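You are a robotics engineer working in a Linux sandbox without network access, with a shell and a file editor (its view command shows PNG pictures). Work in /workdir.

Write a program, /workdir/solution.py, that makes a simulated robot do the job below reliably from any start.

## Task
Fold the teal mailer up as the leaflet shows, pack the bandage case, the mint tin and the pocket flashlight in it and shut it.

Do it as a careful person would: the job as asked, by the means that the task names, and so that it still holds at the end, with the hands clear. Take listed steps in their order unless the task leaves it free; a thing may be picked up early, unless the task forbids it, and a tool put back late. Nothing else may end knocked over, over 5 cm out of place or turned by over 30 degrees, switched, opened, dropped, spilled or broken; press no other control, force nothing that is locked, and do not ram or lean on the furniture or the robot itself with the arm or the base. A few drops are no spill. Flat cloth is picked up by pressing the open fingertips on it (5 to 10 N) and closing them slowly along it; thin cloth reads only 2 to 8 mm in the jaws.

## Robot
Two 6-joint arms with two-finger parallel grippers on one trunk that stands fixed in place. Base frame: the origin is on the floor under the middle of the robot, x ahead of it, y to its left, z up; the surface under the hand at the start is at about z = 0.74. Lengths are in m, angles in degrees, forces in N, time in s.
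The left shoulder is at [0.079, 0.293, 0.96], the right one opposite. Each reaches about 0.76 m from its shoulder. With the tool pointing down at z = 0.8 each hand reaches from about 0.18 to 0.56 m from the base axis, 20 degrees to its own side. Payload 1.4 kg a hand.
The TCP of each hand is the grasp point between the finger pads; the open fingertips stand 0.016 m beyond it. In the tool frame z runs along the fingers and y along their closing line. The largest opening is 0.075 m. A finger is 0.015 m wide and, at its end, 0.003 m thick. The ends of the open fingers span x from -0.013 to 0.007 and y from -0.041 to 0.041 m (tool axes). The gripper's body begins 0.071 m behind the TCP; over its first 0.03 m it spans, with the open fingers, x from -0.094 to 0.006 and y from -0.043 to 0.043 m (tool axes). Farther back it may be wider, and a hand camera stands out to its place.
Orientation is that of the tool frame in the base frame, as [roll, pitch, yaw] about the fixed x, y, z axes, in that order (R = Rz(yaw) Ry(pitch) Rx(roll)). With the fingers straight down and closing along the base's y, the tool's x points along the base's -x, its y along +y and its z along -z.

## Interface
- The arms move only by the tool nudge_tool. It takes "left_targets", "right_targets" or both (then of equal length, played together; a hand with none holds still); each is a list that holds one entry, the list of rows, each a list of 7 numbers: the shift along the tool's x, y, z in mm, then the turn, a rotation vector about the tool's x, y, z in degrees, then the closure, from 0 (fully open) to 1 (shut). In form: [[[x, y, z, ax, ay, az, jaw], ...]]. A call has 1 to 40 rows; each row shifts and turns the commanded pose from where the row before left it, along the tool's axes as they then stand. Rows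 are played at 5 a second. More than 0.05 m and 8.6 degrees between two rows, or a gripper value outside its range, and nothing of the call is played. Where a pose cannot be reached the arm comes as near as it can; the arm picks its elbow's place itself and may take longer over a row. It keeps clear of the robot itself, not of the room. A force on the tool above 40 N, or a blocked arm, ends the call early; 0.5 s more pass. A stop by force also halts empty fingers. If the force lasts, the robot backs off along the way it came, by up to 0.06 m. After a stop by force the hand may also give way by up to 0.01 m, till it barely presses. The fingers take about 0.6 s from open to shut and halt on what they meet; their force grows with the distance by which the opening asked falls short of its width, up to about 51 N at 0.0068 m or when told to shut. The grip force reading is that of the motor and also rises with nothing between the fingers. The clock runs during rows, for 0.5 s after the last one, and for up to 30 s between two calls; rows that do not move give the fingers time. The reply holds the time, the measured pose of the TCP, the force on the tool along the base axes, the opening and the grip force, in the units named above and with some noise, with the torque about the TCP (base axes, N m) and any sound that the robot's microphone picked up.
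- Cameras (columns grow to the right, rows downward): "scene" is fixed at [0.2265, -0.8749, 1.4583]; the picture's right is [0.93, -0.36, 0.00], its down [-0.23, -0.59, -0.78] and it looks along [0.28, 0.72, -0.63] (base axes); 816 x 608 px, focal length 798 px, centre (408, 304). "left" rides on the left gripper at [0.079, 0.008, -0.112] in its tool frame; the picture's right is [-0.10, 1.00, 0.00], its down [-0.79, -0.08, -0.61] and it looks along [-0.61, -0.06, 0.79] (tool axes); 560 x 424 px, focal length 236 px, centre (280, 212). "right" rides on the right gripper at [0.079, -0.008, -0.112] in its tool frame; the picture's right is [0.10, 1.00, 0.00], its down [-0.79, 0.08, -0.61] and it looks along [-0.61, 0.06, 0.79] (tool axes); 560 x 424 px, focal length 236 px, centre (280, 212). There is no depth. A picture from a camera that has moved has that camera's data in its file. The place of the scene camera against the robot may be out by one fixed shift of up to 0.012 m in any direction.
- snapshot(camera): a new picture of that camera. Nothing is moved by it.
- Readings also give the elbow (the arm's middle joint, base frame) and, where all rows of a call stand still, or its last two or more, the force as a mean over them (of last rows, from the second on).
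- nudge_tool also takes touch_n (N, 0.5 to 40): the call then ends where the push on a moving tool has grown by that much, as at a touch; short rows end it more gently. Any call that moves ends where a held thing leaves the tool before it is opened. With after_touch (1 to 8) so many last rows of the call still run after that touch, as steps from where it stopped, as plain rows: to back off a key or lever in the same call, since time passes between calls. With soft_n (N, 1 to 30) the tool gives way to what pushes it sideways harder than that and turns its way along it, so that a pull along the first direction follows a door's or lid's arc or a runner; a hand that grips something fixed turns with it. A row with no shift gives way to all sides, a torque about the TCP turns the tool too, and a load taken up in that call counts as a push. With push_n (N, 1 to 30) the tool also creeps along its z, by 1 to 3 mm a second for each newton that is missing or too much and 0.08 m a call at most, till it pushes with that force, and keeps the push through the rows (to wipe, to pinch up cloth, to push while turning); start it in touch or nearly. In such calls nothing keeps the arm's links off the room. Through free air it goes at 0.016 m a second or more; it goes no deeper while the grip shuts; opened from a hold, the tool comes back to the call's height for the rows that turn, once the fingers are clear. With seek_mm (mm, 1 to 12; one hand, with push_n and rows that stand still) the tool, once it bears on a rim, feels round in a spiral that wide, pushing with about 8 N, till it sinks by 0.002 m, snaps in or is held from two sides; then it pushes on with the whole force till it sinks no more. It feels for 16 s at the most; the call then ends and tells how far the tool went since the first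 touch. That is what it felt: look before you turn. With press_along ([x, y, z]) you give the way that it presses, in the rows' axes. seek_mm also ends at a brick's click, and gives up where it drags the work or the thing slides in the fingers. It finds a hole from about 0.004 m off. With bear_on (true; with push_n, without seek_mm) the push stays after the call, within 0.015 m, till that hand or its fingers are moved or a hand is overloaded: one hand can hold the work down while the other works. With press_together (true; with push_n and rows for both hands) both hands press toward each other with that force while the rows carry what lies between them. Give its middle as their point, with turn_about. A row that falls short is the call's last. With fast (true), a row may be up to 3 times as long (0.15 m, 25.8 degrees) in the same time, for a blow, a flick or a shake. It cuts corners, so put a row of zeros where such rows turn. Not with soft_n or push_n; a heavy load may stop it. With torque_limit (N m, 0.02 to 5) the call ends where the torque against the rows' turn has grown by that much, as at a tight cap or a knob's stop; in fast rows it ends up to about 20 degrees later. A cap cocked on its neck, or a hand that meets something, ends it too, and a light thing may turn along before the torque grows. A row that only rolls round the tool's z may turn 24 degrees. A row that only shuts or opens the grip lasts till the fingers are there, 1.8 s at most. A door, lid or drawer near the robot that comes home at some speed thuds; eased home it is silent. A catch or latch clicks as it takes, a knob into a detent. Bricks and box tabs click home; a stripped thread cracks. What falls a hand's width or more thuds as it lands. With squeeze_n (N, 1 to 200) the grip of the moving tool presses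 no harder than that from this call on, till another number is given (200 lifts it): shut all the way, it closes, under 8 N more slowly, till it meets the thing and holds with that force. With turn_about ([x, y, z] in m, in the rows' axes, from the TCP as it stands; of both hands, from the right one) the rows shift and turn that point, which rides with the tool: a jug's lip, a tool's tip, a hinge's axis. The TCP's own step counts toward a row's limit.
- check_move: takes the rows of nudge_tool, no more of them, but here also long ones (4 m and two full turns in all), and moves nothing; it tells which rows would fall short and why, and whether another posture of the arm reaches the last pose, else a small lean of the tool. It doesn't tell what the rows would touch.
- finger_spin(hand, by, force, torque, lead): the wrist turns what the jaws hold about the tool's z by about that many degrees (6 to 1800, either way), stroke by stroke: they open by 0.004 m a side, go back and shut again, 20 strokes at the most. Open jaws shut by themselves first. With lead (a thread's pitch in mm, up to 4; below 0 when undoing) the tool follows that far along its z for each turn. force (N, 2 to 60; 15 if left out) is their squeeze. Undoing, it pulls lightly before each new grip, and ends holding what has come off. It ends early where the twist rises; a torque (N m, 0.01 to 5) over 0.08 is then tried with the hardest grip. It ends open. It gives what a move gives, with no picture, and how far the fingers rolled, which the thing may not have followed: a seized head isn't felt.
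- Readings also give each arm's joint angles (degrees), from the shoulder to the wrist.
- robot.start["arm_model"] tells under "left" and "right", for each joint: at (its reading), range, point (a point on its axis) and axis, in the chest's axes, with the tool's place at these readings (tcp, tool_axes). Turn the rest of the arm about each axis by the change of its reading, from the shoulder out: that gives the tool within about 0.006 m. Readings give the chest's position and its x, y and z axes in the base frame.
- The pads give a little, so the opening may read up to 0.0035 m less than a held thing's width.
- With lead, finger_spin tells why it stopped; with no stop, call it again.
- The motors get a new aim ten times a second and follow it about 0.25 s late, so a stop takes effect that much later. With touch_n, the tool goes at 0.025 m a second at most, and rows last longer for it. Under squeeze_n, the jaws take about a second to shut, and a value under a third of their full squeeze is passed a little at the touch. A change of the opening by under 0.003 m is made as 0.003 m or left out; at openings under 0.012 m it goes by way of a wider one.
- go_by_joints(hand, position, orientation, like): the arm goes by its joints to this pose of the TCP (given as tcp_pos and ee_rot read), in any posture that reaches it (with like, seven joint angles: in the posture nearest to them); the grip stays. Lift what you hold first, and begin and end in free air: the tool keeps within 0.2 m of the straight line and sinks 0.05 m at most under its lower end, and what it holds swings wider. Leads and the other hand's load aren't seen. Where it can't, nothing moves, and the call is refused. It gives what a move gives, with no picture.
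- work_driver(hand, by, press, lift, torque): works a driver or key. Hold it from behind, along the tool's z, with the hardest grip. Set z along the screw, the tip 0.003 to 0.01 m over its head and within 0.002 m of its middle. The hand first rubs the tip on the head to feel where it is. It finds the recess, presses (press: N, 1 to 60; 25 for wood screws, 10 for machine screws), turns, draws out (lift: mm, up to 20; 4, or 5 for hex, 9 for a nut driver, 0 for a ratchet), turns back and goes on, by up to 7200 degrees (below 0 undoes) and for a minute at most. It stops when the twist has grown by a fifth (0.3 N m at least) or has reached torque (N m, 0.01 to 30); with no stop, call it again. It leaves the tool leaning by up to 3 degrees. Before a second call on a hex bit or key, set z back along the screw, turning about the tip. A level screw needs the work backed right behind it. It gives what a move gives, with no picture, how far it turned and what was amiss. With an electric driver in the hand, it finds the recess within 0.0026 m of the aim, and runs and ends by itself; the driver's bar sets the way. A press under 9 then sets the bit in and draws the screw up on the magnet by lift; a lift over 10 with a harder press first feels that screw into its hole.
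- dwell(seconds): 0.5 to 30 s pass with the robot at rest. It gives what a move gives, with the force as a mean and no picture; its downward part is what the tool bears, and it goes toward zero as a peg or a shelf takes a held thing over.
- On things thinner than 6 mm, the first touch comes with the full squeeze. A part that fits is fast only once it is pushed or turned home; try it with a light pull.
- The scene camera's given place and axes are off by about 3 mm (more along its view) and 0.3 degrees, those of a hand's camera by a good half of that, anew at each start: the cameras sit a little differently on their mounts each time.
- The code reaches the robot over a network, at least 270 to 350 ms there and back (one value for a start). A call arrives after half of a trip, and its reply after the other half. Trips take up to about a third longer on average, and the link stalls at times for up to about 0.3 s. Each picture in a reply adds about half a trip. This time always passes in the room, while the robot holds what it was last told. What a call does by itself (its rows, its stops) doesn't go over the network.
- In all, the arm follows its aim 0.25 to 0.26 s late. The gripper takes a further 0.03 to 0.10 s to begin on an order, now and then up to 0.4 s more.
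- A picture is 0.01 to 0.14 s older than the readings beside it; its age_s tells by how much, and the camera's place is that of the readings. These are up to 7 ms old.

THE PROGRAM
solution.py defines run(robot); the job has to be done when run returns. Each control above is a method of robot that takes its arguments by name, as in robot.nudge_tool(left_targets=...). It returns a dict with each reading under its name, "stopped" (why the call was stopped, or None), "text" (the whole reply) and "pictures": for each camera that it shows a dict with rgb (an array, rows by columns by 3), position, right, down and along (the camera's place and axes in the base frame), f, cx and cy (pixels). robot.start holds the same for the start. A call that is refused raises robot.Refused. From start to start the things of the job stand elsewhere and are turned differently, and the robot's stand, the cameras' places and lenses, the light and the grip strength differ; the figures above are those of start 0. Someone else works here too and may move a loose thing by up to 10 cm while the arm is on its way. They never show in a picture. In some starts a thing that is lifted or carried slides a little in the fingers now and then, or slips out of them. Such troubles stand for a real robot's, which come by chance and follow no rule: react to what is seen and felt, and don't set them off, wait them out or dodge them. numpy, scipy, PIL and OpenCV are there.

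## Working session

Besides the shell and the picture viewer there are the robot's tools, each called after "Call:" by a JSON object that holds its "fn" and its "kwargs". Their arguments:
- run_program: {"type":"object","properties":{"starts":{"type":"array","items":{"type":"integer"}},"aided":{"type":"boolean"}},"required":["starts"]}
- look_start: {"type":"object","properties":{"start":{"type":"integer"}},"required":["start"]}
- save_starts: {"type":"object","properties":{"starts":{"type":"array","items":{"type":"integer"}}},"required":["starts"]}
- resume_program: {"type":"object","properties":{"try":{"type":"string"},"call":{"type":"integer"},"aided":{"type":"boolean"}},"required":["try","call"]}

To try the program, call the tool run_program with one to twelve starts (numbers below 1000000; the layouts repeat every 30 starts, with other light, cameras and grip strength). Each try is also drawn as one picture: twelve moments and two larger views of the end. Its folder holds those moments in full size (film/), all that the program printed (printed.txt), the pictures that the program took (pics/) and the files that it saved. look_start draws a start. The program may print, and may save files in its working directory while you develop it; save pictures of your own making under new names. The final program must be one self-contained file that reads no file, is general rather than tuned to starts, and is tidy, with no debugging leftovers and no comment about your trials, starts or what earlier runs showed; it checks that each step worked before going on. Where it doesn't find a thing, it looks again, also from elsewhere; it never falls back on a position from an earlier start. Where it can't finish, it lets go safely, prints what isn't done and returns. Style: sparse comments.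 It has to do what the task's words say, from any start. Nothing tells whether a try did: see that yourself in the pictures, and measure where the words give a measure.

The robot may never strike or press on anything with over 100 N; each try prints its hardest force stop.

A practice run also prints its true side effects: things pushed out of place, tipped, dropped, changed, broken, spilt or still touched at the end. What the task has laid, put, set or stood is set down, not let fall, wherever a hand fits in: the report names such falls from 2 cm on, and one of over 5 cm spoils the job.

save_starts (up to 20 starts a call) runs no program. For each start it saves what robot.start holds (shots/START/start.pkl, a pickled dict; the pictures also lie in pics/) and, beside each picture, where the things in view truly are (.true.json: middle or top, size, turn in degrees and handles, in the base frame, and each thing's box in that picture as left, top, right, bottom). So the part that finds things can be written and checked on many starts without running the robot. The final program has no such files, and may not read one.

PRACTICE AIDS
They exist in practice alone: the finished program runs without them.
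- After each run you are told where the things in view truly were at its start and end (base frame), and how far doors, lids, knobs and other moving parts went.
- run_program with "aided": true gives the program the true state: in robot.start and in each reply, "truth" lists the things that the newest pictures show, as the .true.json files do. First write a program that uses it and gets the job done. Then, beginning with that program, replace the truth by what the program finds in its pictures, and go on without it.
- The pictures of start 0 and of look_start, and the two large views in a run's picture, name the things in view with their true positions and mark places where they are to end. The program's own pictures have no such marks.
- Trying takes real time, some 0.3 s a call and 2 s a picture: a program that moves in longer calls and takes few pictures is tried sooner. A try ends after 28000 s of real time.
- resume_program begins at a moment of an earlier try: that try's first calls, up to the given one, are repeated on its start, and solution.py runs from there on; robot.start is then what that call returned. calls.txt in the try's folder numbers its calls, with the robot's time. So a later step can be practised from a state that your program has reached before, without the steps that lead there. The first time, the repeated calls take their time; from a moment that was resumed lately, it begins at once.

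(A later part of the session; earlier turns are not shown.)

```bash
cd /workdir && sed -n 1,105p src/d_fold.py && sed -n 69,128p src/f_job.py
```

```text
CLOSING_POSE=V(405,20,-90);WING_POSE={'right':V(418,0,-102),'left':V(418,0,-78)}
def lean(forward=0,inward=0):
    """Direction of the fingers, tipped toward the lid and toward the box's middle."""
    return unit([-np.tan(np.radians(inward)),np.tan(np.radians(forward)),-1])
def turned(a): return V(-sind(a),cosd(a),0)
def on_tuck(lid,tuck,off=0): return lid_corner(lid)+44*swung(lid+tuck)+(CARD/2+off)*swung(lid+tuck-90)
class Flap:
    """A flat panel as one finger raises it, in the plane square to its crease."""
    def __init__(s,bot,h,name,crease,outward,length,plate,skew,stiffness):
        s.bot,s.h,s.name,s.length,s.plate,s.skew,s.stiffness=bot,h,name,length,plate,V(*skew),stiffness
        s.crease,s.outward=V(*crease,0),V(*outward,0)
    def at(s,r,z,F=(0,0),tilt=.22,jaw=0,swing=0):
        return s.bot.at(s.h,s.crease+s.outward*r+UP*z,s.skew-UP-s.outward*tilt,turned(s.plate+swing),jaw,s.outward,s.outward*F[0]+UP*F[1])
    def finger(s):
        d=s.bot.tip_in_box(s.h)*V(SIDE[s.h],1,1)-s.crease;d=V(d@s.outward,d[2]);return norm(d),heading(d)
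class Folder(Bot):
    """The folds. Each is written for the right hand, in the box's frame."""
    pressed=False
    def park(s,*hands):
        ways={}
        for h in hands or HANDS:
            rest=Goal((330,s.box()[1]-230*SIDE[h],TABLE+180),Rz(20*SIDE[h])@DOWN,1);now=s.goal(h).slack()
            ways[h]=[now.but(UP*max(0,TABLE+130-now.p[2])),rest.but(jaw=now.jaw),rest]
        s.move(ways,step=45)
        for h in ways: s.anchor(h)
    def back_off(s,h):
        """Take the load off, let go and back away along the fingers."""
        now=Goal(*s.true(h),s.goal(h).jaw);free=now.but(jaw=max(0,1-(s.opening(h)+40)/75));s.held.pop(h,None)
        s.move({h:[now,free,free,free,free]+[free.but(70*unit(2*UP-now.R[:,2]))]*bool(now.p[2]<TABLE+200)},step=15,squeeze_n=40)
    def hold(s,h,x,y,force,plate=20,forward=5,inward=25):
        def over(z,F=0): return s.at(h,(x,y,CARD+z),lean(forward,inward),turned(plate),F=-F*UP)
        s.held[h]=over(0,force);s.move({h:[over(88),over(14),over(6),over(2),over(0),s.held[h]]})
    def release(s,h,up=90):
        now=s.goal(h).slack();s.held.pop(h,None);return [now,now.but(UP*up)]
    def work(s,h,way,**options):
        """One hand works while the other, pressing the card down, takes up half of its sideways push."""
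        if OTHER[h] not in s.held: return s.move({h:way},**options)
        held=s.held[OTHER[h]];working,holding=[],[]
        for goal in way:
            F=goal.F*V(1,1,0);line=unit((held.tip()-goal.tip())*V(1,1,0))
            if F@line>.75*norm(F)>0: F=F+.7*(line*(F@F)/(F@line)-F)
            working.append(goal.but(F=F+goal.F*UP));holding.append(held.but(F=held.F*UP-F/2))
        s.move({h:working,OTHER[h]:holding},**options)
    def follow(s,h,way,tolerance=7,limit=22,**options):
        """Along a way on which the card resists, making up for the lag as it shows."""
        extra=np.zeros(3)
        for i in range(0,len(way),2):
            part=way[i:i+2]
            for _ in range(3):
                s.work(h,[goal.but(F=goal.F+extra) for goal in part],hold=1,**options);lag=s.lag(h);part=part[-1:]
                s.log('  follow',s.tip_in_box(h),lag@Rz(s.box()[2]),s.opening(h),s.ang())
                extra=extra*.8+.15*lag;extra*=min(1,4/(norm(extra)+1e-9))
                if norm(lag)<tolerance: break
            if norm(lag)>limit: raise Trouble('the card is stuck')
    def lift(s,flap,top=65,thrust=(6,6,4.5,2.7,2.7,2.7),rock=0):
        """Press a finger pad against the panel's edge and take it up by friction."""
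        h,L,P=flap.h,flap.length,flap.at;push=thrust[0]
        def on_edge(a): return P(*(ray(a)*(L-2)-V(0,1)),ray(a+90)*(flap.stiffness+.5)*min(a/12,1)-ray(a)*np.interp(a,(0,15,30,50,65,80),thrust),.22-rock*max(0,a-10)/70)
        for _ in range(3):
            s.move({h:[P(L+8,80),P(L+8,12)]},step=45);s.glance(h);s.move({h:[P(L+7,5)]});s.settle(h,2.5)
            s.work(h,[P(L+7,0),P(L+7,0,(0,-5)),P(L+7,0,(0,-5)),P(L,0,(-push,-5))],step=4,hold=2);r,a=flap.finger();s.log('  push',V(r-L,a),s.ang())
            if r>L-14:
                s.work(h,[P(L,0,(-push,-2))]+[on_edge(a) for a in(0,2,4,6,9,12,16,21,27,34,42,50,58,top)],step=50,hold=1);r,a=flap.finger();s.log('  lift',V(r-L,a),s.ang())
            clear=ray(max(a,0)*.45)*L+V(10,12);s.work(h,[s.goal(h).slack(),P(*clear),P(clear[0],85)]);s.doubt('box',(3,3,1.5));s.doubt(flap.name,6,max(0,.5*(a-12)))
            s.glance(h,flap.name)
            if s.angle(flap.name)>11: return
        raise Trouble(f'the {flap.name} could not be lifted')
    def sweep(s,flap,rest,flat,press,swing=0,seconds=1):
        """Reach under a raised panel and lay it over flat, so that it springs back to upright."""
        h,L,P,k=flap.h,flap.length,flap.at,flap.stiffness;r=L-19;angles=[a for a in(80,94,108,126,144,162) if a<flat-10];rest=min(rest,55);depth=min(19,L*sind(rest)-3)
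        def under(u,load=1):
            a=rest+(66-rest)*u;F=ray(a+90)*1.15*min(1,.3+4*u)-ray(a)*(1.25-u)
            return P(*(ray(a)*(L-3)-ray(66)*(depth+(16-depth)*u*u)),F*k*load,.45,.45)
        def over(a,f=1): return P(*(ray(a)*r+V(0,(a-90)/45*CARD)),ray(a+90)*f*k*(1.1+a/250),.45-max(0,a-90)/300,.45,swing*np.clip((a-90)/45,0,1))
        def outside(z,gap=8): return P(L*cosd(rest)+gap,z,tilt=.45,jaw=.45)
        s.move({h:[outside(110,20),outside(L*sind(rest)+8,12)]},step=45);s.glance(h);s.move({h:[outside(max(4,L*sind(rest)-17))]},step=5)
        s.work(h,[under(0,0),under(0)]+[under(u) for u in np.arange(1,11)/10],step=15,hold=1);s.log('  under',V(*flap.finger()),s.lag(h),s.ang())
        down=over(flat).but(F=unit(over(flat).F)*press).but((over(flat).tip()-P(0,0).tip())*press/200)
        s.work(h,[over(a) for a in angles]+[down],step=15);s.call('dwell',seconds=seconds);s.log('  flat',V(*flap.finger()),s.ang())
        s.work(h,[over(a,(a-90)/120) for a in(162,144,126,108)]+[P(0,r,tilt=.45,jaw=.45),P(20,L+25,tilt=.45,jaw=.45)],step=25);s.doubt('box',(3,3,1.5))
    def pry(s,h):
        """One fingertip holds the base down; the other, in the notch, grips the front wall's edge and turns it up."""
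        def P(wall,tilt,gap,F=0,share=1,out=(0,0),jaw=None):
            edge=V(-61.5,CARD/2)+V(-cosd(wall),sind(wall))*61.8-V(sind(wall),cosd(wall))*CARD/2+out
            goal=s.at(h,(1.5,*edge),(0,-sind(wall+tilt),-cosd(wall+tilt)),(-1,0,0),1-gap/75,(0,-1,0))
            return Goal(goal.p,goal.R,jaw or goal.jaw,-F*UP,goal.point*V(1,2*share-1,1))
        def near(*out,F=0): return P(0,-6,75,F,out=out)
        top=max([21]+[a for a in range(24,43,3) if s.margin(h,P(a,-2,60))>2])
        s.move({h:[near(-4,90),near(-4,14)]},step=45);s.glance(h);s.move({h:[near(-6,7)]});s.settle(h,1.5,3)
        s.move({h:[near(-6,1),near(-4,0,F=3),near(-2,0,F=8)]},step=4,hold=1)
        def rocked(u,gap): return P(0,8*u-6,gap,8+8*min(1,2*u),max(0,1-u))
        for u in np.arange(.4,.9,.12):
            s.move({h:[rocked(0,s.opening(h))]*2+[rocked(0,68)]*3+[rocked(u,68)]*3+[rocked(u,54)]},hold=4,squeeze_n=9);gap=s.opening(h)+1;s.log('  pry',u,gap,s.tip_in_box(h),s.ang())
            if gap>58: break
        else: raise Trouble('missed the edge of the front wall')
        s.doubt('front',3);s.move({h:[P(a,-2,gap,16,-.25,jaw=.5) for a in np.linspace(max(2,8*u-3),top,12)]},hold=1);s.call('dwell',seconds=12);s.log('  pried',top,s.opening(h),s.lag(h),s.ang())
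        if s.opening(h)<42: raise Trouble('the front wall slipped')
        free=P(top,-2,gap,4,0).but(jaw=0);s.move({h:[free,free,free.slack(),free.slack().but(UP*30),P(10,0,75,out=(0,70))]},squeeze_n=50)
        s.doubt('front',2,.58*(top-12));s.doubt('box',(6,3,1.5));s.park(h);s.look(*CAMERAS,creases=['front'])
    def fold_front(s):
        h='left' if s.box()[1]>15 else 'right'
        if s.angle('front')<5: s.pry(h)
        s.check('pried');s.hold(OTHER[h],5,37,17,plate=55,inward=36,forward=-8)
        s.sweep(Flap(s,h,'front',(42,-61.5),(0,-1),70.5,90,(-.3,0,0),3.5),s.angle('front'),165,25,25,20);s.move({OTHER[h]:s.release(OTHER[h])});s.doubt('front',5,90)
        for h in HANDS: s.doubt(h+' front ear',8,-40)
    def withdraw(s):
        """The working hand leaves first, then the one that holds the card down."""
        for h in sorted(HANDS,key=lambda h:h in s.held):
            with suppress(Trouble): s.back_off(h)
    def achieve(s,what,step,done,creases=(),tries=3):
        """Do a step, look at the result, and do it again until it shows."""
        for _ in range(tries):
            if done(): return
            s.check(what)
            try: step()
            except Trouble as trouble: s.log('TROUBLE',str(trouble)[:50],s.ang());s.withdraw();s.doubt('box',(10,10,4))
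            s.park();s.look(*CAMERAS,creases=creases)
        if not done(): raise Trouble(f'could not {what}')
    def clear_table(s):
        busy=s.busy()
        for item in sorted(ITEMS,key=lambda item:s.items[item][0]):
            def step():
                try: s.shift(item,busy)
                except Trouble: s.withdraw();s.hunt([item]);raise
            s.achieve(f'move the {item} aside',step,lambda:not s.in_the_way(item,busy),tries=5)
    def fold_at(s,pose,creases,step,least,watch=(),tries=4):
        def placed_step(): s.drag(pose,(12,14,5) if pose is s.front_pose else (22,22,7));step()
        s.achieve(f'fold the {creases[0]}',placed_step,lambda:sum(map(s.angle,creases))>least,(*creases,*watch),tries)
    def erect(s):
        s.drag(s.side_pose,(22,22,7));s.check('erect');s.close_sides();s.park();s.look(*CAMERAS)
    def pack_item(s,item):
        def step():
            try:
                if s.best_grip(s.hand_for(item),item,True): s.pack(item)
                else: s.shift(item,posed(grid(range(-200,201,20),range(-80,141,20),[0]),s.box()))
            except Trouble as trouble:
                s.log('TROUBLE',str(trouble)[:50]);s.withdraw();h=s.look_inside(item)
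                if not h: return s.hunt([item])
                s.packed.remove(item)
                try: s.straighten(h,item)
                except Trouble as trouble: s.log('TROUBLE',str(trouble)[:50]);s.withdraw()
                if not s.look_inside(item): s.hunt([item])
        s.achieve(f'pack the {item}',step,lambda:item in s.packed,tries=7)
    def steps(s):
        yield 'find the things',s.survey
        yield 'choose a place to work',s.choose_poses
        yield 'clear the place',s.clear_table
        yield 'place the blank',lambda:s.achieve('place the blank',lambda:s.drag(s.front_pose),lambda:(abs(s.off(s.front_pose))<(7,9,3)).all())
        yield 'fold the front wall',lambda:s.fold_at(s.front_pose,['front'],s.fold_front,85,[h+' front ear' for h in HANDS],7)
        yield 'shift the blank',lambda:s.achieve('shift the blank',lambda:s.drag(s.side_pose),lambda:(abs(s.off(s.side_pose))<(7,9,3)).all())
        for h in HANDS: yield f'fold the {h} front ear',lambda:s.fold_at(s.side_pose,[h+' front ear'],lambda:s.fold_front_ear(h),72)
        for h in HANDS: yield f'fold the {h} back ear',lambda:s.fold_at(s.side_pose,[h+' back ear'],lambda:s.fold_back_ear(h),72)
        for h in HANDS: yield f'curl the {h} side',lambda:s.fold_at(s.side_pose,[h+' inner',h+' top'],lambda:s.curl_side(h),11)
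        yield 'close the sides',s.erect
        for item in SLOTS: yield f'pack the {item}',lambda:s.pack_item(item)
        for h in WING_POSE: yield f'fold the {h} wing',lambda:s.achieve(f'fold the {h} wing',lambda:s.fold_wing(h),lambda:s.angle(h+' wing')>75,(h+' wing',))
        yield 'fold the tuck',lambda:s.achieve('fold the tuck',lambda:s.backed('right',s.crease_tuck),lambda:s.angle('tuck')>42,['lid'])
        yield 'shut the lid',lambda:s.achieve('shut the lid',lambda:s.backed('right',s.shut_lid),lambda:s.pressed and s.angle('lid')>84.5,['lid'],4)
def run(robot):
    job=Job(robot);steps=job.steps()
    for name,step in steps:
        try: step()
        except Trouble as trouble:
            job.withdraw();print(f'Stopped: {trouble}. Not done:',', '.join([name]+[later for later,_ in steps]));return
    print('The mailer is folded, packed and shut.')
```

```bash
cd /workdir && cat src/c_bot.py | sed -n 1,191p; cat tmp/rs; cat dev/inj.py | head -60
```

```text
STIFFNESS=np.radians([80,80,80,10,10,10.])*1000
FRICTION=V(.28,.65,.55,.35,.42,.38)
SIZES={'left':6,'right':6,'box':3,'scene':6,'left mount':3,'right mount':3,**dict.fromkeys(CREASES,1)}
AT={name:np.arange(end-size,end) for (name,size),end in zip(SIZES.items(),np.cumsum(list(SIZES.values())))}
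CAMERAS=('scene',*HANDS)
class Trouble(Exception):
    """A step didn't go as planned."""
class Goal:
    """True pose of the TCP, jaw closure, the force to put on the work and the tool point that puts it."""
    def __init__(s,p,R,jaw,F=(0,0,0),point=(0,0,16)): s.p=V(*p);s.R=R;s.jaw=jaw;s.F=V(*F);s.point=V(*point)
    def tip(s): return s.p+s.R@s.point
    def toward(s,other,u):
        R=s.R@rv(logR(s.R.T@other.R)*u);point=s.point+(other.point-s.point)*u
        return Goal(s.tip()+(other.tip()-s.tip())*u-R@point,R,s.jaw+(other.jaw-s.jaw)*u,s.F+(other.F-s.F)*u,point)
    def but(s,shift=(0,0,0),jaw=None,F=None): return Goal(s.p+shift,s.R,s.jaw if jaw is None else jaw,s.F if F is None else F,s.point)
    def slack(s): return s.but(F=(0,0,0))
def aim(tip,along,plate,jaw=1,finger=None,F=(0,0,0),depth=16):
    """Goal with the fingers along one direction and their plates toward another; finger picks one of the two tips."""
    z=unit(along);x=unit(z*(plate@z)-plate);R=np.stack([x,np.cross(z,x),z],1)
    point=V(0,0 if finger is None else np.sign(finger@R[:,1])*(1-jaw)*37.5,depth)
    return Goal(tip-R@point,R,jaw,F,point)
class Command:
    """What an arm was last told: pose, joint angles, the way friction acts, a correction, and the goal behind it."""
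    def __init__(s,pose,q,drag,trim,goal): s.pose,s.q,s.drag,s.trim,s.goal=pose,q,drag,trim,goal
    def step_from(s,before):
        (p0,R0),(p1,R1)=before.pose,s.pose;return R0.T@(p1-p0),logR(R0.T@R1)
    def part_way(s,before,u):
        (p,R),(shift,turn)=before.pose,s.step_from(before);return Command((p+R@shift*u,R@rv(turn*u)),s.q,s.drag,s.trim,s.goal)
class Bot:
    """Moves the soft arms to true poses, and tracks joint errors, cameras, box and creases in one Kalman filter."""
    def __init__(s,robot):
        s.robot=robot;s.last=robot.start;s.clicks=0;s.leaflet=None;s.held={};s.cmd={};s.adrift=set()
        s.white={name:white_level(picture) for name,picture in robot.start['pictures'].items()}
        s.chain={h:Chain(robot.start['arm_model'][h],V(*s.last['chest position'])*1000) for h in HANDS}
        s.x=np.zeros(sum(SIZES.values()));s.P=np.eye(len(s.x))*.1;s.doubt('scene',(8,8,8,0,0,0))
        for h in HANDS: s.doubt(h,(1,1.5,2,2.5,1.5,2));s.doubt(h+' mount',1.5);s.resync(h,1-s.opening(h)/75)
    def call(s,control,**arguments):
        try: reply=getattr(s.robot,control)(**arguments)
        except s.robot.Refused as error: raise Trouble(str(error)) from error
        if 'left_tcp_pos' in reply: s.last=reply
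        s.clicks+=str(reply.get('heard','')).count('click')
        return reply
    def reading(s,h): return V(*s.last[h+'_tcp_pos'])*1000,Rotation.from_euler('xyz',s.last[h+'_ee_rot'],degrees=True).as_matrix()
    def joints(s,h): return s.chain[h].solve(*s.reading(h),V(*s.last[h+'_joint angles'])[Chain.MOVING])[0]
    def true(s,h): return s.chain[h].pose(s.joints(h)+s.x[AT[h]])
    def force(s,h): return V(*s.last.get(h+'_mean force',s.last[h+'_contact_force']))
    def opening(s,h): return s.last[h+'_opening']*1000
    def goal(s,h): return s.cmd[h].goal
    def lag(s,h): p,R=s.true(h);return s.goal(h).tip()-p-R@s.goal(h).point
    def box(s): return s.x[AT['box']]
    def off(s,target): return V(*(s.box()-target)[:2],wrap(s.box()[2]-target[2]))
    def angle(s,crease): return s.x[AT[crease][0]]
    def angles(s): return dict(zip(CREASES,s.x[-len(CREASES):]))
    def tip_in_box(s,h): return (s.goal(h).tip()-s.lag(h)-posed((0,0,0),s.box()))@Rz(s.box()[2])
    def resync(s,h,jaw): s.cmd[h]=Command(s.reading(h),s.joints(h),np.zeros(6),np.zeros(6),Goal(*s.true(h),jaw))
    def doubt(s,name,sigma,value=None):
        i=AT[name]
        if value is not None: s.x[i]=value;s.P[i,:]=0;s.P[:,i]=0
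        s.P[i,i]+=np.square(sigma)
    def at(s,h,point,along=(0,0,-1),plate=(0,1,0),jaw=1,finger=None,F=(0,0,0),depth=16):
        """Goal in the box's frame, written for the right hand and mirrored for the left."""
        M=Rz(s.box()[2])*V(SIDE[h],1,1)
        return aim(posed((0,0,0),s.box())+M@point,M@along,M@plate,jaw,None if finger is None else M@finger,M@F,depth)
    def margin(s,h,goal):
        """Degrees that the joints have to spare at a goal; below zero where it is out of reach."""
        chain=s.chain[h];q,error=chain.solve(goal.p,goal.R,V(-heading(goal.p-chain.points[0]),25,85,65,90,0))
        return min(chain.margin(q),q[2]-28)-10*error
    def command(s,h,before,goal):
        """Aim beyond the goal by what the joints give under its force and their friction."""
        chain,offset=s.chain[h],s.x[AT[h]];q=chain.nearest(goal.p,goal.R,before.q+offset)-offset
        drag=np.clip(before.drag+(q-before.q)/.25,-1,1);trim=before.trim*np.exp(-np.abs(q-before.q).max()/15)
        J=chain.jacobian(q+offset)[2];torque=np.degrees(J[:3].T@goal.F)+J[3:].T@np.cross(goal.R@goal.point,goal.F)
        told=q+torque/STIFFNESS+drag*FRICTION+trim
        s.log_limit(h,told,goal)
        return Command(chain.pose(np.clip(told,chain.range[:,0]+1,chain.range[:,1]-1)),q,drag,trim,goal)
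    def plan(s,ways,step,turn):
        """One command per row and hand, the hands keeping pace from goal to goal."""
        plans={h:[s.cmd[h]] for h in ways}
        for i in range(max(map(len,ways.values()))):
            legs={h:(plans[h][-1].goal,way[min(i,len(way)-1)]) for h,way in ways.items()}
            n=max(max(norm(b.p-a.p)/step,norm(logR(a.R.T@b.R))/turn,norm(b.F-a.F)/4,abs(b.jaw-a.jaw)*3,1) for a,b in legs.values());n=int(np.ceil(n-1e-6))
            for k in range(n):
                new={h:s.command(h,plans[h][-1],a.toward(b,(k+1)/n)) for h,(a,b) in legs.items()};steps=[c.step_from(plans[h][-1]) for h,c in new.items()]
                m=int(max(max(norm(d)/48,norm(w)/8.4) for d,w in steps))+1
                for h,c in new.items(): plans[h]+=[c.part_way(plans[h][-1],u) for u in np.arange(1,m+1)/m]
        return plans
    def move(s,ways,step=30,turn=7,hold=0,carrying=False,resumes=5,**options):
        """Take the hands through their goals. Card that leaves the fingers ends the move only when carrying."""
        plans={h:plan+plan[-1:]*hold for h,plan in s.plan(ways,step,turn).items()}
        def row(a,b): return np.hstack([*b.step_from(a),np.clip(b.goal.jaw,0,1)]).round(5).tolist()
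        for first in range(0,max(map(len,plans.values()))-1,40):
            parts={h:plan[first:first+41] for h,plan in plans.items()}
            reply=s.call('nudge_tool',**{h+'_targets':[list(map(row,part,part[1:]))] for h,part in parts.items()},**options)
            short={h:str(v) for h in ways for k,v in reply.items() if k.startswith(h+' hand out of reach')};stop=reply['stopped'] or ''
            last=min(map(int,re.findall(r'row (\d+)',' '.join([stop,*short.values()]))),default=40)
            idle={h:[s.goal(h)] for h in HANDS if stop and h not in ways}
            for h,part in parts.items():
                s.cmd[h]=part[min(last,len(part)-1)];s.doubt(h,.05+.25*np.minimum(np.abs(s.cmd[h].q-part[0].q)/10,1))
            if not stop and not short: continue
            misses=[s.fell_short(h,parts[h][:last][-1],text) for h,text in short.items()]
            for h in HANDS if stop else(): s.resync(h,s.goal(h).jaw);s.adrift.add(h)
            if stop and(carrying or 'held thing left' not in stop): raise Trouble(stop)
            if not resumes or max(misses,default=0)>15: raise Trouble('a pose is out of reach')
            rest={h:[c.goal for c in plan[first+last+1:] or plan[-1:]*bool(stop)] for h,plan in plans.items()}
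            return s.move({**rest,**idle},step,turn,0,carrying,resumes-1,**options) if all(rest.values()) else None
    def fell_short(s,h,before,text):
        """The command stays part of the way along such a row. Gives the miss, in mm or degrees."""
        found=re.search(r'short by ([\d.]+) m and ([\d.]+)',text);row=V(*map(norm,s.cmd[h].step_from(before)))
        miss=V(*map(float,found.groups()))*(1000,1) if found else row
        s.cmd[h]=s.cmd[h].part_way(before,np.clip(1-miss@row/(row@row+1e-9),0,1));s.adrift.add(h);return miss.max()
    def anchor(s,h):
        """A stop leaves the commanded pose uncertain; in free air, an absolute move makes it known again."""
        if h not in s.adrift: return
        p,R=s.cmd[h].pose;s.adrift.remove(h);s.log('  anchor',h,s.lag(h))
        s.call('go_by_joints',hand=h,position=(p/1000).tolist(),orientation=Rotation.from_matrix(R).as_euler('xyz',degrees=True).tolist(),like=list(s.last[h+'_joint angles']))
    def settle(s,h,tolerance=1.,tries=2):
        for _ in range(tries):
            if norm(s.lag(h))<=tolerance: return
            c=s.cmd[h];error=c.q-s.joints(h);c.trim=c.trim+np.clip(error,-1,1)*.7;c.drag=np.clip(c.drag+error/1.2,-1,1)
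            s.move({h:[c.goal]})
    def view(s,name):
        view=View(name,s.call('snapshot',camera=name)['pictures'][name],s.white[name])
        if name in HANDS:
            view.q=s.joints(name);p,R=s.chain[name].pose(view.q);view.p0=R.T@(view.p0-p);view.R0=R.T@view.R0
        view.R,view.p=s.camera(view,s.x);return view
    def camera(s,view,x):
        error=x[AT[view.name]]
        if view.name=='scene': return rv(error[3:])@view.R0,view.p0+error[:3]
        p,R=s.chain[view.name].pose(view.q+error);return R@view.R0,p+R@(view.p0+x[AT[view.name+' mount']])
    def from_box(s,view,x):
        R,p=s.camera(view,x);B=Rz(x[AT['box']][2]);return B.T@R,B.T@(p-posed((0,0,0),x[AT['box']]))
    def match(s,view,x,radius):
        """Distances in pixels from the expected silhouette to the edges seen, and how they change with the state."""
        def angles(x): return dict(zip(CREASES,x[-len(CREASES):]))
        names,flat,pixels,normals=outline(view,s.from_box(view,x),angles(x));offsets,found=find_edges(view,pixels,normals,radius)
        names,flat,normals,pixels=names[found],flat[found],normals[found],(pixels+offsets[:,None]*normals)[found];X=fold(names,flat,angles(x))
        def errors(y,X): return ((view.project(X,s.from_box(view,y))[0]-pixels)*normals).sum(1)
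        error=errors(x,X);J=np.zeros((len(error),len(x)))
        for name in('box',view.name,view.name+' mount',*CREASES):
            for i in AT.get(name,()):
                y=x.copy();y[i]+=.02;J[:,i]=(errors(y,fold(names,flat,angles(y)) if name in CREASES else X)-error)/.02
        return error,J
    def refine(s,views,radii=(16,10,6,4,3,3)):
        x=s.x.copy();prior=np.linalg.inv(s.P)
        for radius in radii:
            error,J=map(np.concatenate,zip(*(s.match(view,x,radius) for view in views)));dx=0*x
            for scale in(radius/2,radius/4,radius/5):
                weight=1/(1+((error+J@dx)/scale)**2)**2/max(1.2,radius/2.5)**2
                H=J.T@(J*weight[:,None])+prior;dx=-np.linalg.solve(H,J.T@(weight*error)+prior@(x-s.x))
            x+=dx
        s.x,s.P=x,np.linalg.inv(H)
        for view in views: view.R,view.p=s.camera(view,x)
    def card_evidence(s,view):
        """Evidence for card at half size, without the leaflet's teal drawings."""
        evidence=cv2.resize(view.evidence('card')[1:-1,1:-1],(round(view.w/2),round(view.h/2)),interpolation=cv2.INTER_AREA)
        if s.leaflet is not None:
            pixels,depth=view.project(posed(on_leaflet(np.linspace(20,420,9),np.linspace(0,300,7)),s.leaflet))
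            if (depth>60).sum()>2: cv2.fillConvexPoly(evidence,cv2.convexHull(np.int32(pixels[depth>60]/2)),0)
        return evidence
    def stray(s,views):
        """Share of the teal in the views that lies off the expected card."""
        seen=off=0
        for view in views:
            teal=s.card_evidence(view)>.7;mask=silhouette(view,s.from_box(view,s.x),s.angles(),.5)[0]
            seen+=teal.sum();off+=(teal&(cv2.dilate(mask,np.ones((5,5),np.uint8))==0)).sum()
        return off/(seen+200)
    def scan(s,views,crease):
        """Try all angles of a crease, and take another than the expected one where the views speak for it."""
        seen=[(view,s.from_box(view,s.x),s.card_evidence(view)) for view in views];now=s.angles()
        def score(choice): return sum((silhouette(view,pose,{**now,**choice},.5)[0]*e).sum()/200 for view,pose,e in seen)
        def change(choice): return max(abs(a-now[name]) for name,a in choice.items())
        best=max(choices(crease),key=lambda choice:score(choice)-change(choice)/60)
        if change(best)>8 and score(best)-score({})>.4:
            s.log('  scan',crease,now[crease],V(*best.values()),score(best)-score({}))
            for name,a in best.items(): s.doubt(name,5,a)
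    def search(s,views):
        s.doubt('box',(8,8,3),seek(views,'card',weighted(card_points(s.angles(),40)),s.box(),(120,120,30),(12,12,5),pull=.0005)[0])
    def look(s,*cameras,creases=(),search=True):
        """Update the filter from new pictures. Where they don't fit it, search for the box and the named creases."""
        views=[s.view(name) for name in cameras];before=s.x.copy(),s.P.copy();s.refine(views);stray=s.stray(views)
        if search and stray>.012:
            first=s.x,s.P;s.x,s.P=before;s.search(views)
            for crease in creases: s.scan(views,crease)
            s.refine(views);s.log('  searched',stray,s.stray(views),s.box())
            if s.stray(views)>.7*stray: s.x,s.P=first
        for view in views: view.R,view.p=s.camera(view,s.x)
        known=s.angles()
        for crease in creases: s.scan(views,crease)
        if known!=s.angles(): s.refine(views)
        s.show(views)
        return views
#!/bin/bash
# [PRE='python stmts on s'] rs run call first [last]  -> solution.py that resumes; rs alone -> whole run
cd /workdir; python3 tmp/build.py
if [ -z "$1" ]; then a="Dev(robot)";b="${2:+None,'$2'}"; else d=$(ls -d /workdir/runs/$1*|tail -1); a="Dev(robot,'$d/ck_$(printf %03d $2).pkl')";b="'$3'${4:+,'$4'}"; fi
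printf "import sys; sys.path.insert(0,'/workdir/dev')\nfrom sol import *\ndef run(robot):\n    s=$a\n    ${PRE:-pass}\n    s.go($b)\n" > solution.py
def cut_pry(s,n,Trouble):
    m=s.move;done=[]
    def mv(ways,*a,**k):
        w=list(ways.values())[0]
        if len(w)==12 and not done and len(ways)==1 and w[0].jaw==.5:
            done.append(1);m({h:w[:n] for h in ways},hold=1);s.log('INJECT',s.ang());raise Trouble('the front wall slipped')
        return m(ways,*a,**k)
    s.move=mv
def watch(s,h='right'):
    import numpy as np,cv2
    m=s.move
    def mv(ways,*a,**k):
        r=m(ways,*a,**k)
        if h in ways and s.true(h)[0][2]<775:
            p,R=s.reading(h);g=s.opening(h)/2;s.log('    read',s.calls,np.round(p,1).tolist(),s.last[h+'_ee_rot'],'gap',2*g,s.last[h+'_contact_force'],'tip',np.round(s.tip_in_box(h),1).tolist())
            if k.get('squeeze_n')==9: cv2.imwrite(f'my_{s.calls}.png',s.call('snapshot',camera=h)['pictures'][h]['rgb'][...,::-1]);s.log(s.ang())
        return r
    s.move=mv
```

```bash
cd /workdir && ls -d runs/14* runs/139* && for d in runs/140_start156 runs/141* runs/142* runs/143* runs/144* runs/145*; do echo == $d; ls $d | head -20 | tr '\n' ' '; echo; grep -n "pry\|pried\|TROUBLE\|INJECT\|under\|flat" $d/log.txt 2>/dev/null | cut -c1-170 | head -30; done; sed -n 1,200p runs/139_start156/calls.txt | cut -c1-140 | sed -n 40,150p
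```

```text
runs/139_start150
runs/139_start151
runs/139_start152
runs/139_start153
runs/139_start154
runs/139_start155
runs/139_start156
runs/139_start157
runs/139_start158
runs/139_start159
runs/139_start160
runs/139_start161
runs/140_start156
runs/141_start156
runs/142_start156
runs/143_start156
runs/144_start156
runs/145_start156
== runs/140_start156
calls.txt ck_007.pkl ck_030.pkl ck_053.pkl ck_070.pkl ck_084.pkl film film.png log.txt pics printed.txt solution.py v004_go.png v007_locate_leaflet.png v009_sight.png v013_hunt.png v030_achieve.png v033_stroke.png v039_stroke.png v042_stroke.png 
38:  pry 0.4 57.9 (-2,-103,0) | T+2,-0,-0
39:  pry 0.52 60.7 (-2,-94,0) | T+2,-0,-0
40:  pried 27 58.1 (0,-2,2) | T+2,-0,-0 FW=27
41:look 70 pry 0.0% (437,-4,-91) front=9 | T+3,+0,-0 FW=10
42:CK 70 pried 128s
44:  under (53,62) (4,-2,-0) | T+3,+0,-0 FW=61
45:  flat (47,162) | T+3,+0,+1 FW=162 LFE=-79 RFE=-79
== runs/141_start156
calls.txt ck_053.pkl ck_069.pkl ck_086.pkl ck_100.pkl film film.png log.txt pics printed.txt solution.py v056_glance.png v069_achieve.png v072_glance.png v086_pry.png v090_glance.png v100_achieve.png 
4:  pry 0.4 56.0 (-2,-104,-0) | T+2,-1,-0
5:  pry 0.52 61.1 (-3,-95,0) | T+3,-1,-0
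6:INJECT | T+3,-1,-0 FW=15
8:TROUBLE the front wall slipped | T+3,-1,-0
12:  pry 0.4 56.4 (-1,-104,-0) | T+2,+0,+1
13:  pry 0.52 59.1 (-2,-96,-0) | T+3,-1,+1
14:  pried 24 57.7 (1,-1,3) | T+3,-1,+1 FW=24
15:look 86 pry 0.0% (441,-5,-91) front=7 | T+3,+1,+1 FW=8
16:CK 86 pried 163s
18:  under (56,46) (18,1,7) | T+6,-0,+2 FW=44
19:  flat (50,163) | T+6,-0,+2 FW=162 LFE=-79 RFE=-79
== runs/142_start156
calls.txt ck_053.pkl ck_070.pkl ck_087.pkl ck_101.pkl film film.png log.txt pics printed.txt solution.py v056_glance.png v070_achieve.png v073_glance.png v087_pry.png v091_glance.png v101_achieve.png 
4:  pry 0.4 56.4 (-3,-104,0) | T+2,-0,-0
5:  pry 0.52 61.8 (-3,-94,-0) | T+2,-0,-0
6:INJECT | T+2,-0,-0 FW=20
8:TROUBLE the front wall slipped | T+2,-0,-0
12:  pry 0.4 57.9 (-0,-104,0) | T+1,-1,-0
13:  pry 0.52 61.8 (-1,-96,-0) | T+2,-1,-0
14:  pried 24 59.3 (1,0,2) | T+2,-1,-0 FW=25
15:look 87 pry 0.0% (444,-6,-91) front=7 | T+3,-0,-0 FW=8
16:CK 87 pried 165s
18:  under (55,60) (7,-3,-0) | T+3,-0,-0 FW=58
19:  flat (49,163) | T+4,-0,-0 FW=162 LFE=-79 RFE=-79
== runs/143_start156
calls.txt ck_053.pkl ck_070.pkl ck_084.pkl ck_098.pkl film film.png log.txt pics printed.txt solution.py v056_glance.png v070_achieve.png v073_glance.png v084_pry.png v088_glance.png v098_achieve.png 
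4:  pry 0.4 56.4 (-3,-104,0) | T+2,-1,-0
5:  pry 0.52 61.8 (-3,-94,-0) | T+3,-1,-0
6:INJECT | T+3,-1,-0 FW=20
8:TROUBLE the front wall slipped | T+3,-1,-0
12:  pry 0.4 56.8 (-0,-105,-0) | T+1,+0,-0
13:  pry 0.52 60.7 (-0,-95,-1) | T+2,+0,-0
14:  pried 24 59.3 (1,1,2) | T+2,+0,-0 FW=27
15:look 84 pry 0.0% (446,-6,-91) front=8 | T+2,+1,-0 FW=10
16:CK 84 pried 161s
18:  under (54,65) (2,-4,-2) | T+3,+1,-0 FW=63
19:  flat (47,163) | T+3,+1,-0 FW=162 LFE=-79 RFE=-79
== runs/144_start156
calls.txt film film.png my_left.png my_right.png my_scene.png pics printed.txt solution.py 
== runs/145_start156
calls.txt ck_072.pkl film film.png log.txt my_62.png my_64.png pics printed.txt solution.py v056_glance.png v072_pry.png 
10:  pry 0.4 56.4 (-2,-104,-0) | T+2,-0,-0
13:  pry 0.52 59.5 (-2,-95,-0) | T+2,-0,-0
15:  pried 27 58.1 (-0,-1,2) | T+2,-0,-0 FW=26
16:look 72 pry 0.0% (437,-4,-91) front=9 | T+3,+0,+1 FW=10
40 64.9 s nudge_tool
41 67.1 s nudge_tool
42 67.5 s snapshot
43 68.0 s snapshot
44 68.5 s snapshot
45 70.9 s nudge_tool
46 72.3 s nudge_tool
47 72.7 s snapshot
48 73.2 s snapshot
49 73.7 s snapshot
50 77.3 s nudge_tool
51 77.6 s snapshot
52 78.1 s snapshot
53 79.5 s nudge_tool
54 80.5 s nudge_tool
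55 81.5 s nudge_tool
56 83.5 s nudge_tool
57 87.2 s nudge_tool
58 91.0 s nudge_tool
59 94.8 s nudge_tool
60 98.4 s nudge_tool
61 111.2 s dwell
62 114.7 s nudge_tool
63 118.7 s nudge_tool
64 124.8 s nudge_tool
65 125.2 s snapshot
66 125.7 s snapshot
67 126.2 s snapshot
68 130.0 s nudge_tool
69 130.3 s snapshot
70 130.8 s snapshot
71 132.2 s nudge_tool
72 133.3 s nudge_tool
73 134.3 s nudge_tool
74 136.3 s nudge_tool
75 140.0 s nudge_tool
76 143.8 s nudge_tool
77 147.7 s nudge_tool
78 151.5 s nudge_tool
79 155.4 s nudge_tool
80 158.9 s nudge_tool
81 162.5 s nudge_tool
82 168.0 s nudge_tool
83 168.3 s snapshot
84 168.8 s snapshot
85 169.3 s snapshot
86 173.1 s nudge_tool
87 173.5 s snapshot
88 174.0 s snapshot
89 175.3 s nudge_tool
90 176.4 s nudge_tool
91 177.4 s nudge_tool
92 178.5 s nudge_tool
93 180.6 s nudge_tool
94 184.2 s nudge_tool
95 188.6 s nudge_tool
96 193.0 s nudge_tool
97 197.4 s nudge_tool
98 201.2 s nudge_tool
99 204.7 s nudge_tool
100 208.3 s nudge_tool
101 213.8 s nudge_tool
102 214.3 s snapshot
103 214.8 s snapshot
104 215.2 s snapshot
105 219.1 s nudge_tool
106 219.4 s snapshot
107 219.9 s snapshot
108 221.2 s nudge_tool
109 222.2 s nudge_tool
110 223.3 s nudge_tool
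111 224.4 s nudge_tool
112 226.4 s nudge_tool
113 230.6 s nudge_tool
114 234.5 s nudge_tool
115 238.8 s nudge_tool
116 242.7 s nudge_tool
117 247.0 s nudge_tool
118 250.5 s nudge_tool
119 254.2 s nudge_tool
120 260.0 s nudge_tool
121 260.4 s snapshot
122 260.8 s snapshot
123 261.4 s snapshot
124 265.2 s nudge_tool
125 265.5 s snapshot
126 266.1 s snapshot
127 267.4 s nudge_tool
128 268.4 s nudge_tool
129 269.5 s nudge_tool
130 270.5 s nudge_tool
131 272.5 s nudge_tool
132 276.7 s nudge_tool
133 281.0 s nudge_tool
134 284.9 s nudge_tool
135 288.7 s nudge_tool
136 293.1 s nudge_tool
137 296.3 s nudge_tool
138 299.9 s nudge_tool
139 305.4 s nudge_tool
140 305.7 s snapshot
141 306.2 s snapshot
142 306.8 s snapshot
143 309.2 s nudge_tool
144 309.5 s snapshot
145 310.0 s snapshot
146 312.9 s nudge_tool
147 314.8 s nudge_tool
148 317.0 s nudge_tool
149 317.4 s snapshot
150 317.9 s snapshot
```

```bash
cd /workdir && sed -n 106,128p src/d_fold.py; sed -n 150,175p runs/139_start156/calls.txt; cat runs/139_start156/printed.txt; cat tmp/rx; sed -n 1,71p src/dbg.py | cut -c1-220; sed -n 1,30p src/f_job.py
```

```text
    def fold_back_ear(s,h):
        flap=Flap(s,h,h+' back ear',(99.8,92),(1,0),58.2,0,(0,.15,0),1.2);s.hold(OTHER[h],45,35,15)
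        if s.angle(h+' back ear')<12: s.lift(flap)
        s.sweep(flap,s.angle(h+' back ear'),180,6);s.move({OTHER[h]:s.release(OTHER[h])});s.doubt(h+' back ear',5,92)
    def fold_front_ear(s,h):
        """Pinch the standing ear and roll the wrist until it lies against the front wall."""
        ear=h+' front ear';s.hold(OTHER[h],56,26,12,forward=-5,inward=28)
        def P(b,v=50,jaw=1,wall=None):
            a=wall or min(s.angle('front'),88 if b>0 else 99);up,inward=V(0,-cosd(a),sind(a)),V(0,sind(a),cosd(a))
            def along(b): return V(cosd(b),0,0)+inward*sind(b)
            return s.at(h,V(99.8,-61.5,CARD/2)+up*v+along(b)*37,-up,along(max(b,10)),jaw)
        s.move({h:[P(s.angle(ear),130,.2),P(s.angle(ear),90,.2)]},step=45);s.glance(h,ear);b=s.angle(ear);first=max(b,8)
        s.move({h:[P(b,85,.2),P(b,52,.2),P((b+first-8)/2,50,.6),P(first,50,.7),P(first)]},hold=2,squeeze_n=200);s.log('  pinched',s.opening(h),s.ang())
        if not 1<s.opening(h)<4.5: raise Trouble('missed the ear')
        way=[P(b) for b in np.arange(176,first,-8)[::-1]];s.move({h:way[:-3]},turn=8.2)
        with suppress(Trouble): s.move({h:way[-3:]},turn=8.2,resumes=0)
        s.call('dwell',seconds=15);s.log('  swept',s.opening(h),s.ang())
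        s.move({h:[P(b) for b in range(160,95,-8)]+[P(95,wall=93),P(95,wall=93),P(95,wall=89),P(93,50,.7,89),P(92,110,.7,89)]},turn=8.2)
        s.move({OTHER[h]:s.release(OTHER[h])});s.doubt(ear,5,90);s.doubt('front',3);s.doubt('box',(3,3,1.5))
    def curl_side(s,h):
        """Lift the side strip by its end, with a thrust that bends the last crease and spares the top one."""
        s.hold(OTHER[h],10,5,15);s.lift(Flap(s,h,h+' inner',(177,5),(1,0),74,0,(0,.2,0),1.9),71,(7,10,11,9,6,4.5),.4)
        s.move({OTHER[h]:s.release(OTHER[h])});s.doubt(h+' top',1.5);s.doubt(h+' outer',3)
150 317.9 s snapshot
151 318.3 s snapshot
152 320.8 s nudge_tool
153 324.0 s nudge_tool
154 324.4 s snapshot
155 324.9 s snapshot
156 326.2 s nudge_tool
157 328.2 s nudge_tool
158 332.6 s nudge_tool
159 336.4 s nudge_tool
160 340.8 s nudge_tool
161 344.7 s nudge_tool
162 348.6 s nudge_tool
163 352.1 s nudge_tool
164 355.8 s nudge_tool
165 361.6 s nudge_tool
166 362.0 s snapshot
167 362.5 s snapshot
168 362.9 s snapshot
169 366.8 s nudge_tool
170 367.2 s snapshot
171 367.7 s snapshot
172 369.1 s nudge_tool
173 370.1 s nudge_tool
174 371.1 s nudge_tool
175 372.2 s nudge_tool
Stopped: could not fold the front. Not done: fold the front wall, shift the blank, fold the left front ear, fold the right front ear, fold the left back ear, fold the right back ear, curl the left side, curl the right side, close the sides, pack the bandage case, pack the mint tin, pack the pocket flashlight, fold the right wing, fold the left wing, fold the tuck, shut the lid
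#!/bin/bash
# rx run call 'python stmts on s' -> solution.py that resumes and runs the statements
cd /workdir; python3 tmp/build.py; d=$(ls -d /workdir/runs/$1*|tail -1)
cat > solution.py <<F
import sys,traceback; sys.path.insert(0,'/workdir/dev')
from sol import *
def run(robot):
    s=Dev(robot,'$d/ck_$(printf %03d $2).pkl')
    try:
        $3
    except Exception: s.log(traceback.format_exc()[-400:])
    s.check('END')
F
import pickle,inspect
class Debug:
    """mixin: logs, truth comparison, checkpoints"""
    T=None
    def __init__(s,robot,ck=None):
        s.calls=0;s.T={};s.fresh={};s.told={};s.said={};s.warned=-1;s.file=open('log.txt','a')
        s.adrift=set();Trouble.__init__=lambda e,*a:(Exception.__init__(e,*a),s.log('  raise',str(a[0])[:70]))[0]
        if ck: s.__dict__.update(pickle.load(open(ck,'rb')));s.robot=robot;s.last=robot.start;s.truth(robot.start)
        else: s.truth(robot.start);super().__init__(robot)
    def truth(s,r):
        if r.get('truth') is not None: s.fresh={t['name'].replace('teal mailer ',''):t for t in r['truth']};s.T.update(s.fresh)
    def log(s,*a): print(*['('+','.join(f'{v:.0f}' for v in x.ravel())+')' if isinstance(x,np.ndarray) else float(f'{x:.3g}') if isinstance(x,float) else x for x in a],file=s.file,flush=True)
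    def call(s,control,**kw):
        if control=='nudge_tool' and getattr(s,'probe',0): s.probing(kw)
        r=super().call(control,**kw);s.calls+=1;s.truth(r)
        if r.get('stopped'): s.log('STOP',s.calls,r['stopped'][11:75])
        for k,v in r.items():
            if 'left_tcp_pos' in r and k not in('stopped','text','time_s','truth','pictures','arm_model','taken','stops so far') and not k.startswith(('left_','right_','chest','stopped')) and 'joints allow' not in k: s.l
        return r
    def probing(s,kw):
        hs=[h for h in HANDS if h+'_targets' in kw];hit=None
        for d in(30,20,10):
            t={h+'_targets':[[np.r_[s.cmd[h].pose[1].T@V(0,SIDE[h]*d/len(hs),0),0,0,0,s.goal(h).jaw].round(4).tolist()]+kw[h+'_targets'][0][:39]] for h in hs}
            r=s.robot.check_move(**t);s.calls+=1;t=' '.join(str(v) for k,v in r.items() if 'short' in k)
            if 'other arm' not in t: break
            hit=d,re.findall(r'row (\d+): the arm would meet the other',t)[:2]
        if hit: s.log('NEAR',s.calls,hit,len(kw[hs[0]+'_targets'][0]),[f.function for f in inspect.stack()[3:6]])
    def move(s,ways,*a,**kw):
        h=list(ways)[0]
        if getattr(s,'slips',0) and kw.get('carrying') and inspect.stack()[1].function=='pack' and len(ways[h])==3:
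            u=s.slips.pop(0)
            if u is not None:
                i=int(u);g=ways[h][i].toward(ways[h][min(2,i+1)],u-i);super().move({h:ways[h][:i+1]+[g]},step=25)
                super().move({h:[g.but(jaw=0)]*3+[g]},hold=3);s.log('INJECT slip',u);raise Trouble('the held thing left the tool')
        return super().move(ways,*a,**kw)
    def log_limit(s,h,q,g):
        c=s.chain[h]
        if (c.margin(q)<1 or q[2]<27) and s.warned!=s.calls: s.warned=s.calls;s.log('LIMIT',s.calls,h,q,g.tip())
    def ang(s):
        ab=lambda n:''.join(w[0] for w in n.split()).upper()
        m=s.T.get('teal mailer')
        if not m: return ''
        new={ab(n):t['now'] for n,t in sorted(s.fresh.items()) if 'now' in t and abs(t['now']-s.told.get(ab(n),0))>(.7 if ab(n)=='FW' and 75<t['now']<100 else 2.5)};s.told.update(new)
        e=V(m['centre'][0]*1000,m['centre'][1]*1000,m['yaw'])-s.box();e[2]=wrap(e[2])
        return "| T{:+.0f},{:+.0f},{:+.0f}".format(*e)+(f" t{m['tilt']}" if m['tilt'] else '')+''.join(f" {k}={v:.0f}" for k,v in new.items())
    def tab(s,h):
        g=lambda n:s.T.get(f'{h} {n}',{}).get('now',0);o,t,i=g('outer wall'),g('wall top'),g('inner wall')
        p=V(103.2,1.25)+71.1*ray(o)+6.8*ray(o+t)+72.9*ray(o+t+i)
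        return f'tab {p[0]:.1f},{p[1]:.1f} o{o:.1f} t{t:.0f} g{s.opening(h):.1f}/{s.last[h+"_gripper_force"]:.0f} F'+','.join(f'{v:.0f}' for v in s.force(h)@Rz(s.box()[2])*V(SIDE[h],1,1))+f" FW{s.T.get('front wall',{}).g
    def show(s,views):
        tag=inspect.stack()[2].function;ims=[]
        for v in views:
            im=np.clip(v.image*130,0,255).astype(np.uint8)
            for u in outline(v,s.from_box(v,s.x),s.angles())[2]: cv2.circle(im,tuple(np.round(u*8).astype(int).tolist()),8,(255,0,0),-1,cv2.LINE_AA,3)
            ims.append(cv2.resize(im,None,fx=424/v.h,fy=424/v.h))
        cv2.imwrite(f'v{s.calls:03d}_{tag}.png',np.hstack(ims)[...,::-1])
        ab=lambda n:''.join(w[0] for w in n.split()) if ' ' in n else n
        new={k:v for k,v in s.angles().items() if abs(v-s.said.get(k,0))>2.5};s.said.update(new)
        s.log('look',s.calls,tag,f'{s.stray(views)*100:.1f}%',s.box(),' '.join(f'{ab(k)}={v:.0f}' for k,v in new.items()),s.ang())
    def check(s,name):
        d={k:v for k,v in s.__dict__.items() if k not in('robot','file','last') and not callable(v)}
        pickle.dump(d,open(f'ck_{s.calls:03d}.pkl','wb'));s.log('CK',s.calls,name,f"{s.last['time_s']:.0f}s")
    def item_error(s,item,pose):
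        t=s.fresh.get(item)
        if t is None or pose is None: return ''
        e=V(t['centre'][0]*1000,t['centre'][1]*1000,t['yaw'])-pose;e[2]=wrap(e[2],180)
        return 'T{:+.0f},{:+.0f},{:+.0f} z{:.0f}'.format(*e,t['centre'][2]*1000-748)+(f" tilt{t['tilt']}" if t['tilt'] else '')
    def peek(s,*names):
        if not getattr(s,'peeking',0): return
        views=[s.view(n) for n in names];ims=[cv2.resize(np.clip(v.image*130,0,255).astype(np.uint8),None,fx=424/v.h,fy=424/v.h) for v in views]
        cv2.imwrite(f'p{s.calls:03d}.png',np.hstack(ims)[...,::-1]);s.log('peek',s.calls,*[x for h in names if h in HANDS for x in(s.tip_in_box(h),s.force(h),s.opening(h))],s.ang())
FOOTPRINT=np.c_[np.vstack([edge[0][::3] for edge in EDGES.values()]),np.zeros(sum(len(edge[0][::3]) for edge in EDGES.values()))]
SIDE_WORK=np.array([(x*side,y,z) for side in(-1,1) for x,y,z in((245,92,0),(262,178,70),(205,178,70),(338,5,0),(355,100,70),(295,5,0),(205,92,0))])
FRONT_WORK=np.array([(35,-170,0),(35,-215,0)])
PRESS_POINTS={'left outer':[(-140,0)],'right outer':[(140,0)],'front':[(0,-100),(60,-100),(-60,-100)],'lid':[(0,180)],
    **{f'{h} {name}':[(side*x,y)] for h,side in SIDE.items() for name,x,y in(('back ear',125,95),('front ear',125,-95),('wing',120,195))}}
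class Job(Packer):
    def survey(s):
        """Find the blank, the leaflet and the items."""
        s.items={};s.packed=set();start=s.x.copy(),s.P.copy()
        for place in((300,290,0),(330,200,25),(300,380,-10),(260,330,60)):
            s.x,s.P=(part.copy() for part in start);s.move({h:[s.lookout(h,*place)] for h in HANDS},step=45);views=[s.view(name) for name in CAMERAS]
            pose,scores=seek(views,'card',blank_shape(),(420,0,0),(260,320,180),(20,20,8));s.doubt('box',(8,8,3),pose);s.log('blank',pose,scores*100)
            if scores.max()<.4: continue
            s.refine(views,(30,20,12,8,5,3,3))
            s.leaflet,scores=seek(views,'print',leaflet_shape(),(720,-200,-90),(324,324,50),(12,12,5));s.log('leaflet',s.leaflet,scores*100);s.show(views)
            if scores.max()>.4 and s.stray(views)<.1: break
        else: raise Trouble('cannot find the mailer and its leaflet')
        s.edge=table_edge(views);s.locate_leaflet();s.hunt(list(ITEMS),views)
    def locate_leaflet(s):
        middle=posed((140,40,0),s.leaflet);h='left' if middle[1]>0 else 'right';tip=V(350,-150*SIDE[h],TABLE+230);ahead=level(heading(middle-tip))
        s.move({h:[aim(tip,ahead*.6-UP,ahead,0)]},step=45)
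        fits=[seek([view],'print',leaflet_shape(),s.leaflet,(96,96,16),(8,8,4)) for view in s.look('scene',h)]
        s.leaflet=max(fits,key=lambda fit:fit[1][0])[0];s.log('leaflet',*[x for fit in fits for x in(fit[0],fit[1]*100)])
    def choose_poses(s):
        """Where the front wall is folded and where the rest: near the middle, but clear of the leaflet."""
        def best(poses,ideal,shape):
            return min(poses,key=lambda p:norm((p-ideal)*V(1,1,5))+8*max(0,26-s.leaflet_gap(posed(shape,p))))
        x=max(420,s.edge+153);s.front_pose=best(grid([x],range(0,151,10),range(-96,-73,2)),V(x,0,-90),FOOTPRINT)
        s.side_pose=best(grid(range(355,386,10),range(0,111,10),(-94,-90,-86)),V(385,0,-90),np.vstack([FOOTPRINT,SIDE_WORK]));s.log('poses',s.edge,s.front_pose,s.side_pose)
    def route(s,start,target):
```

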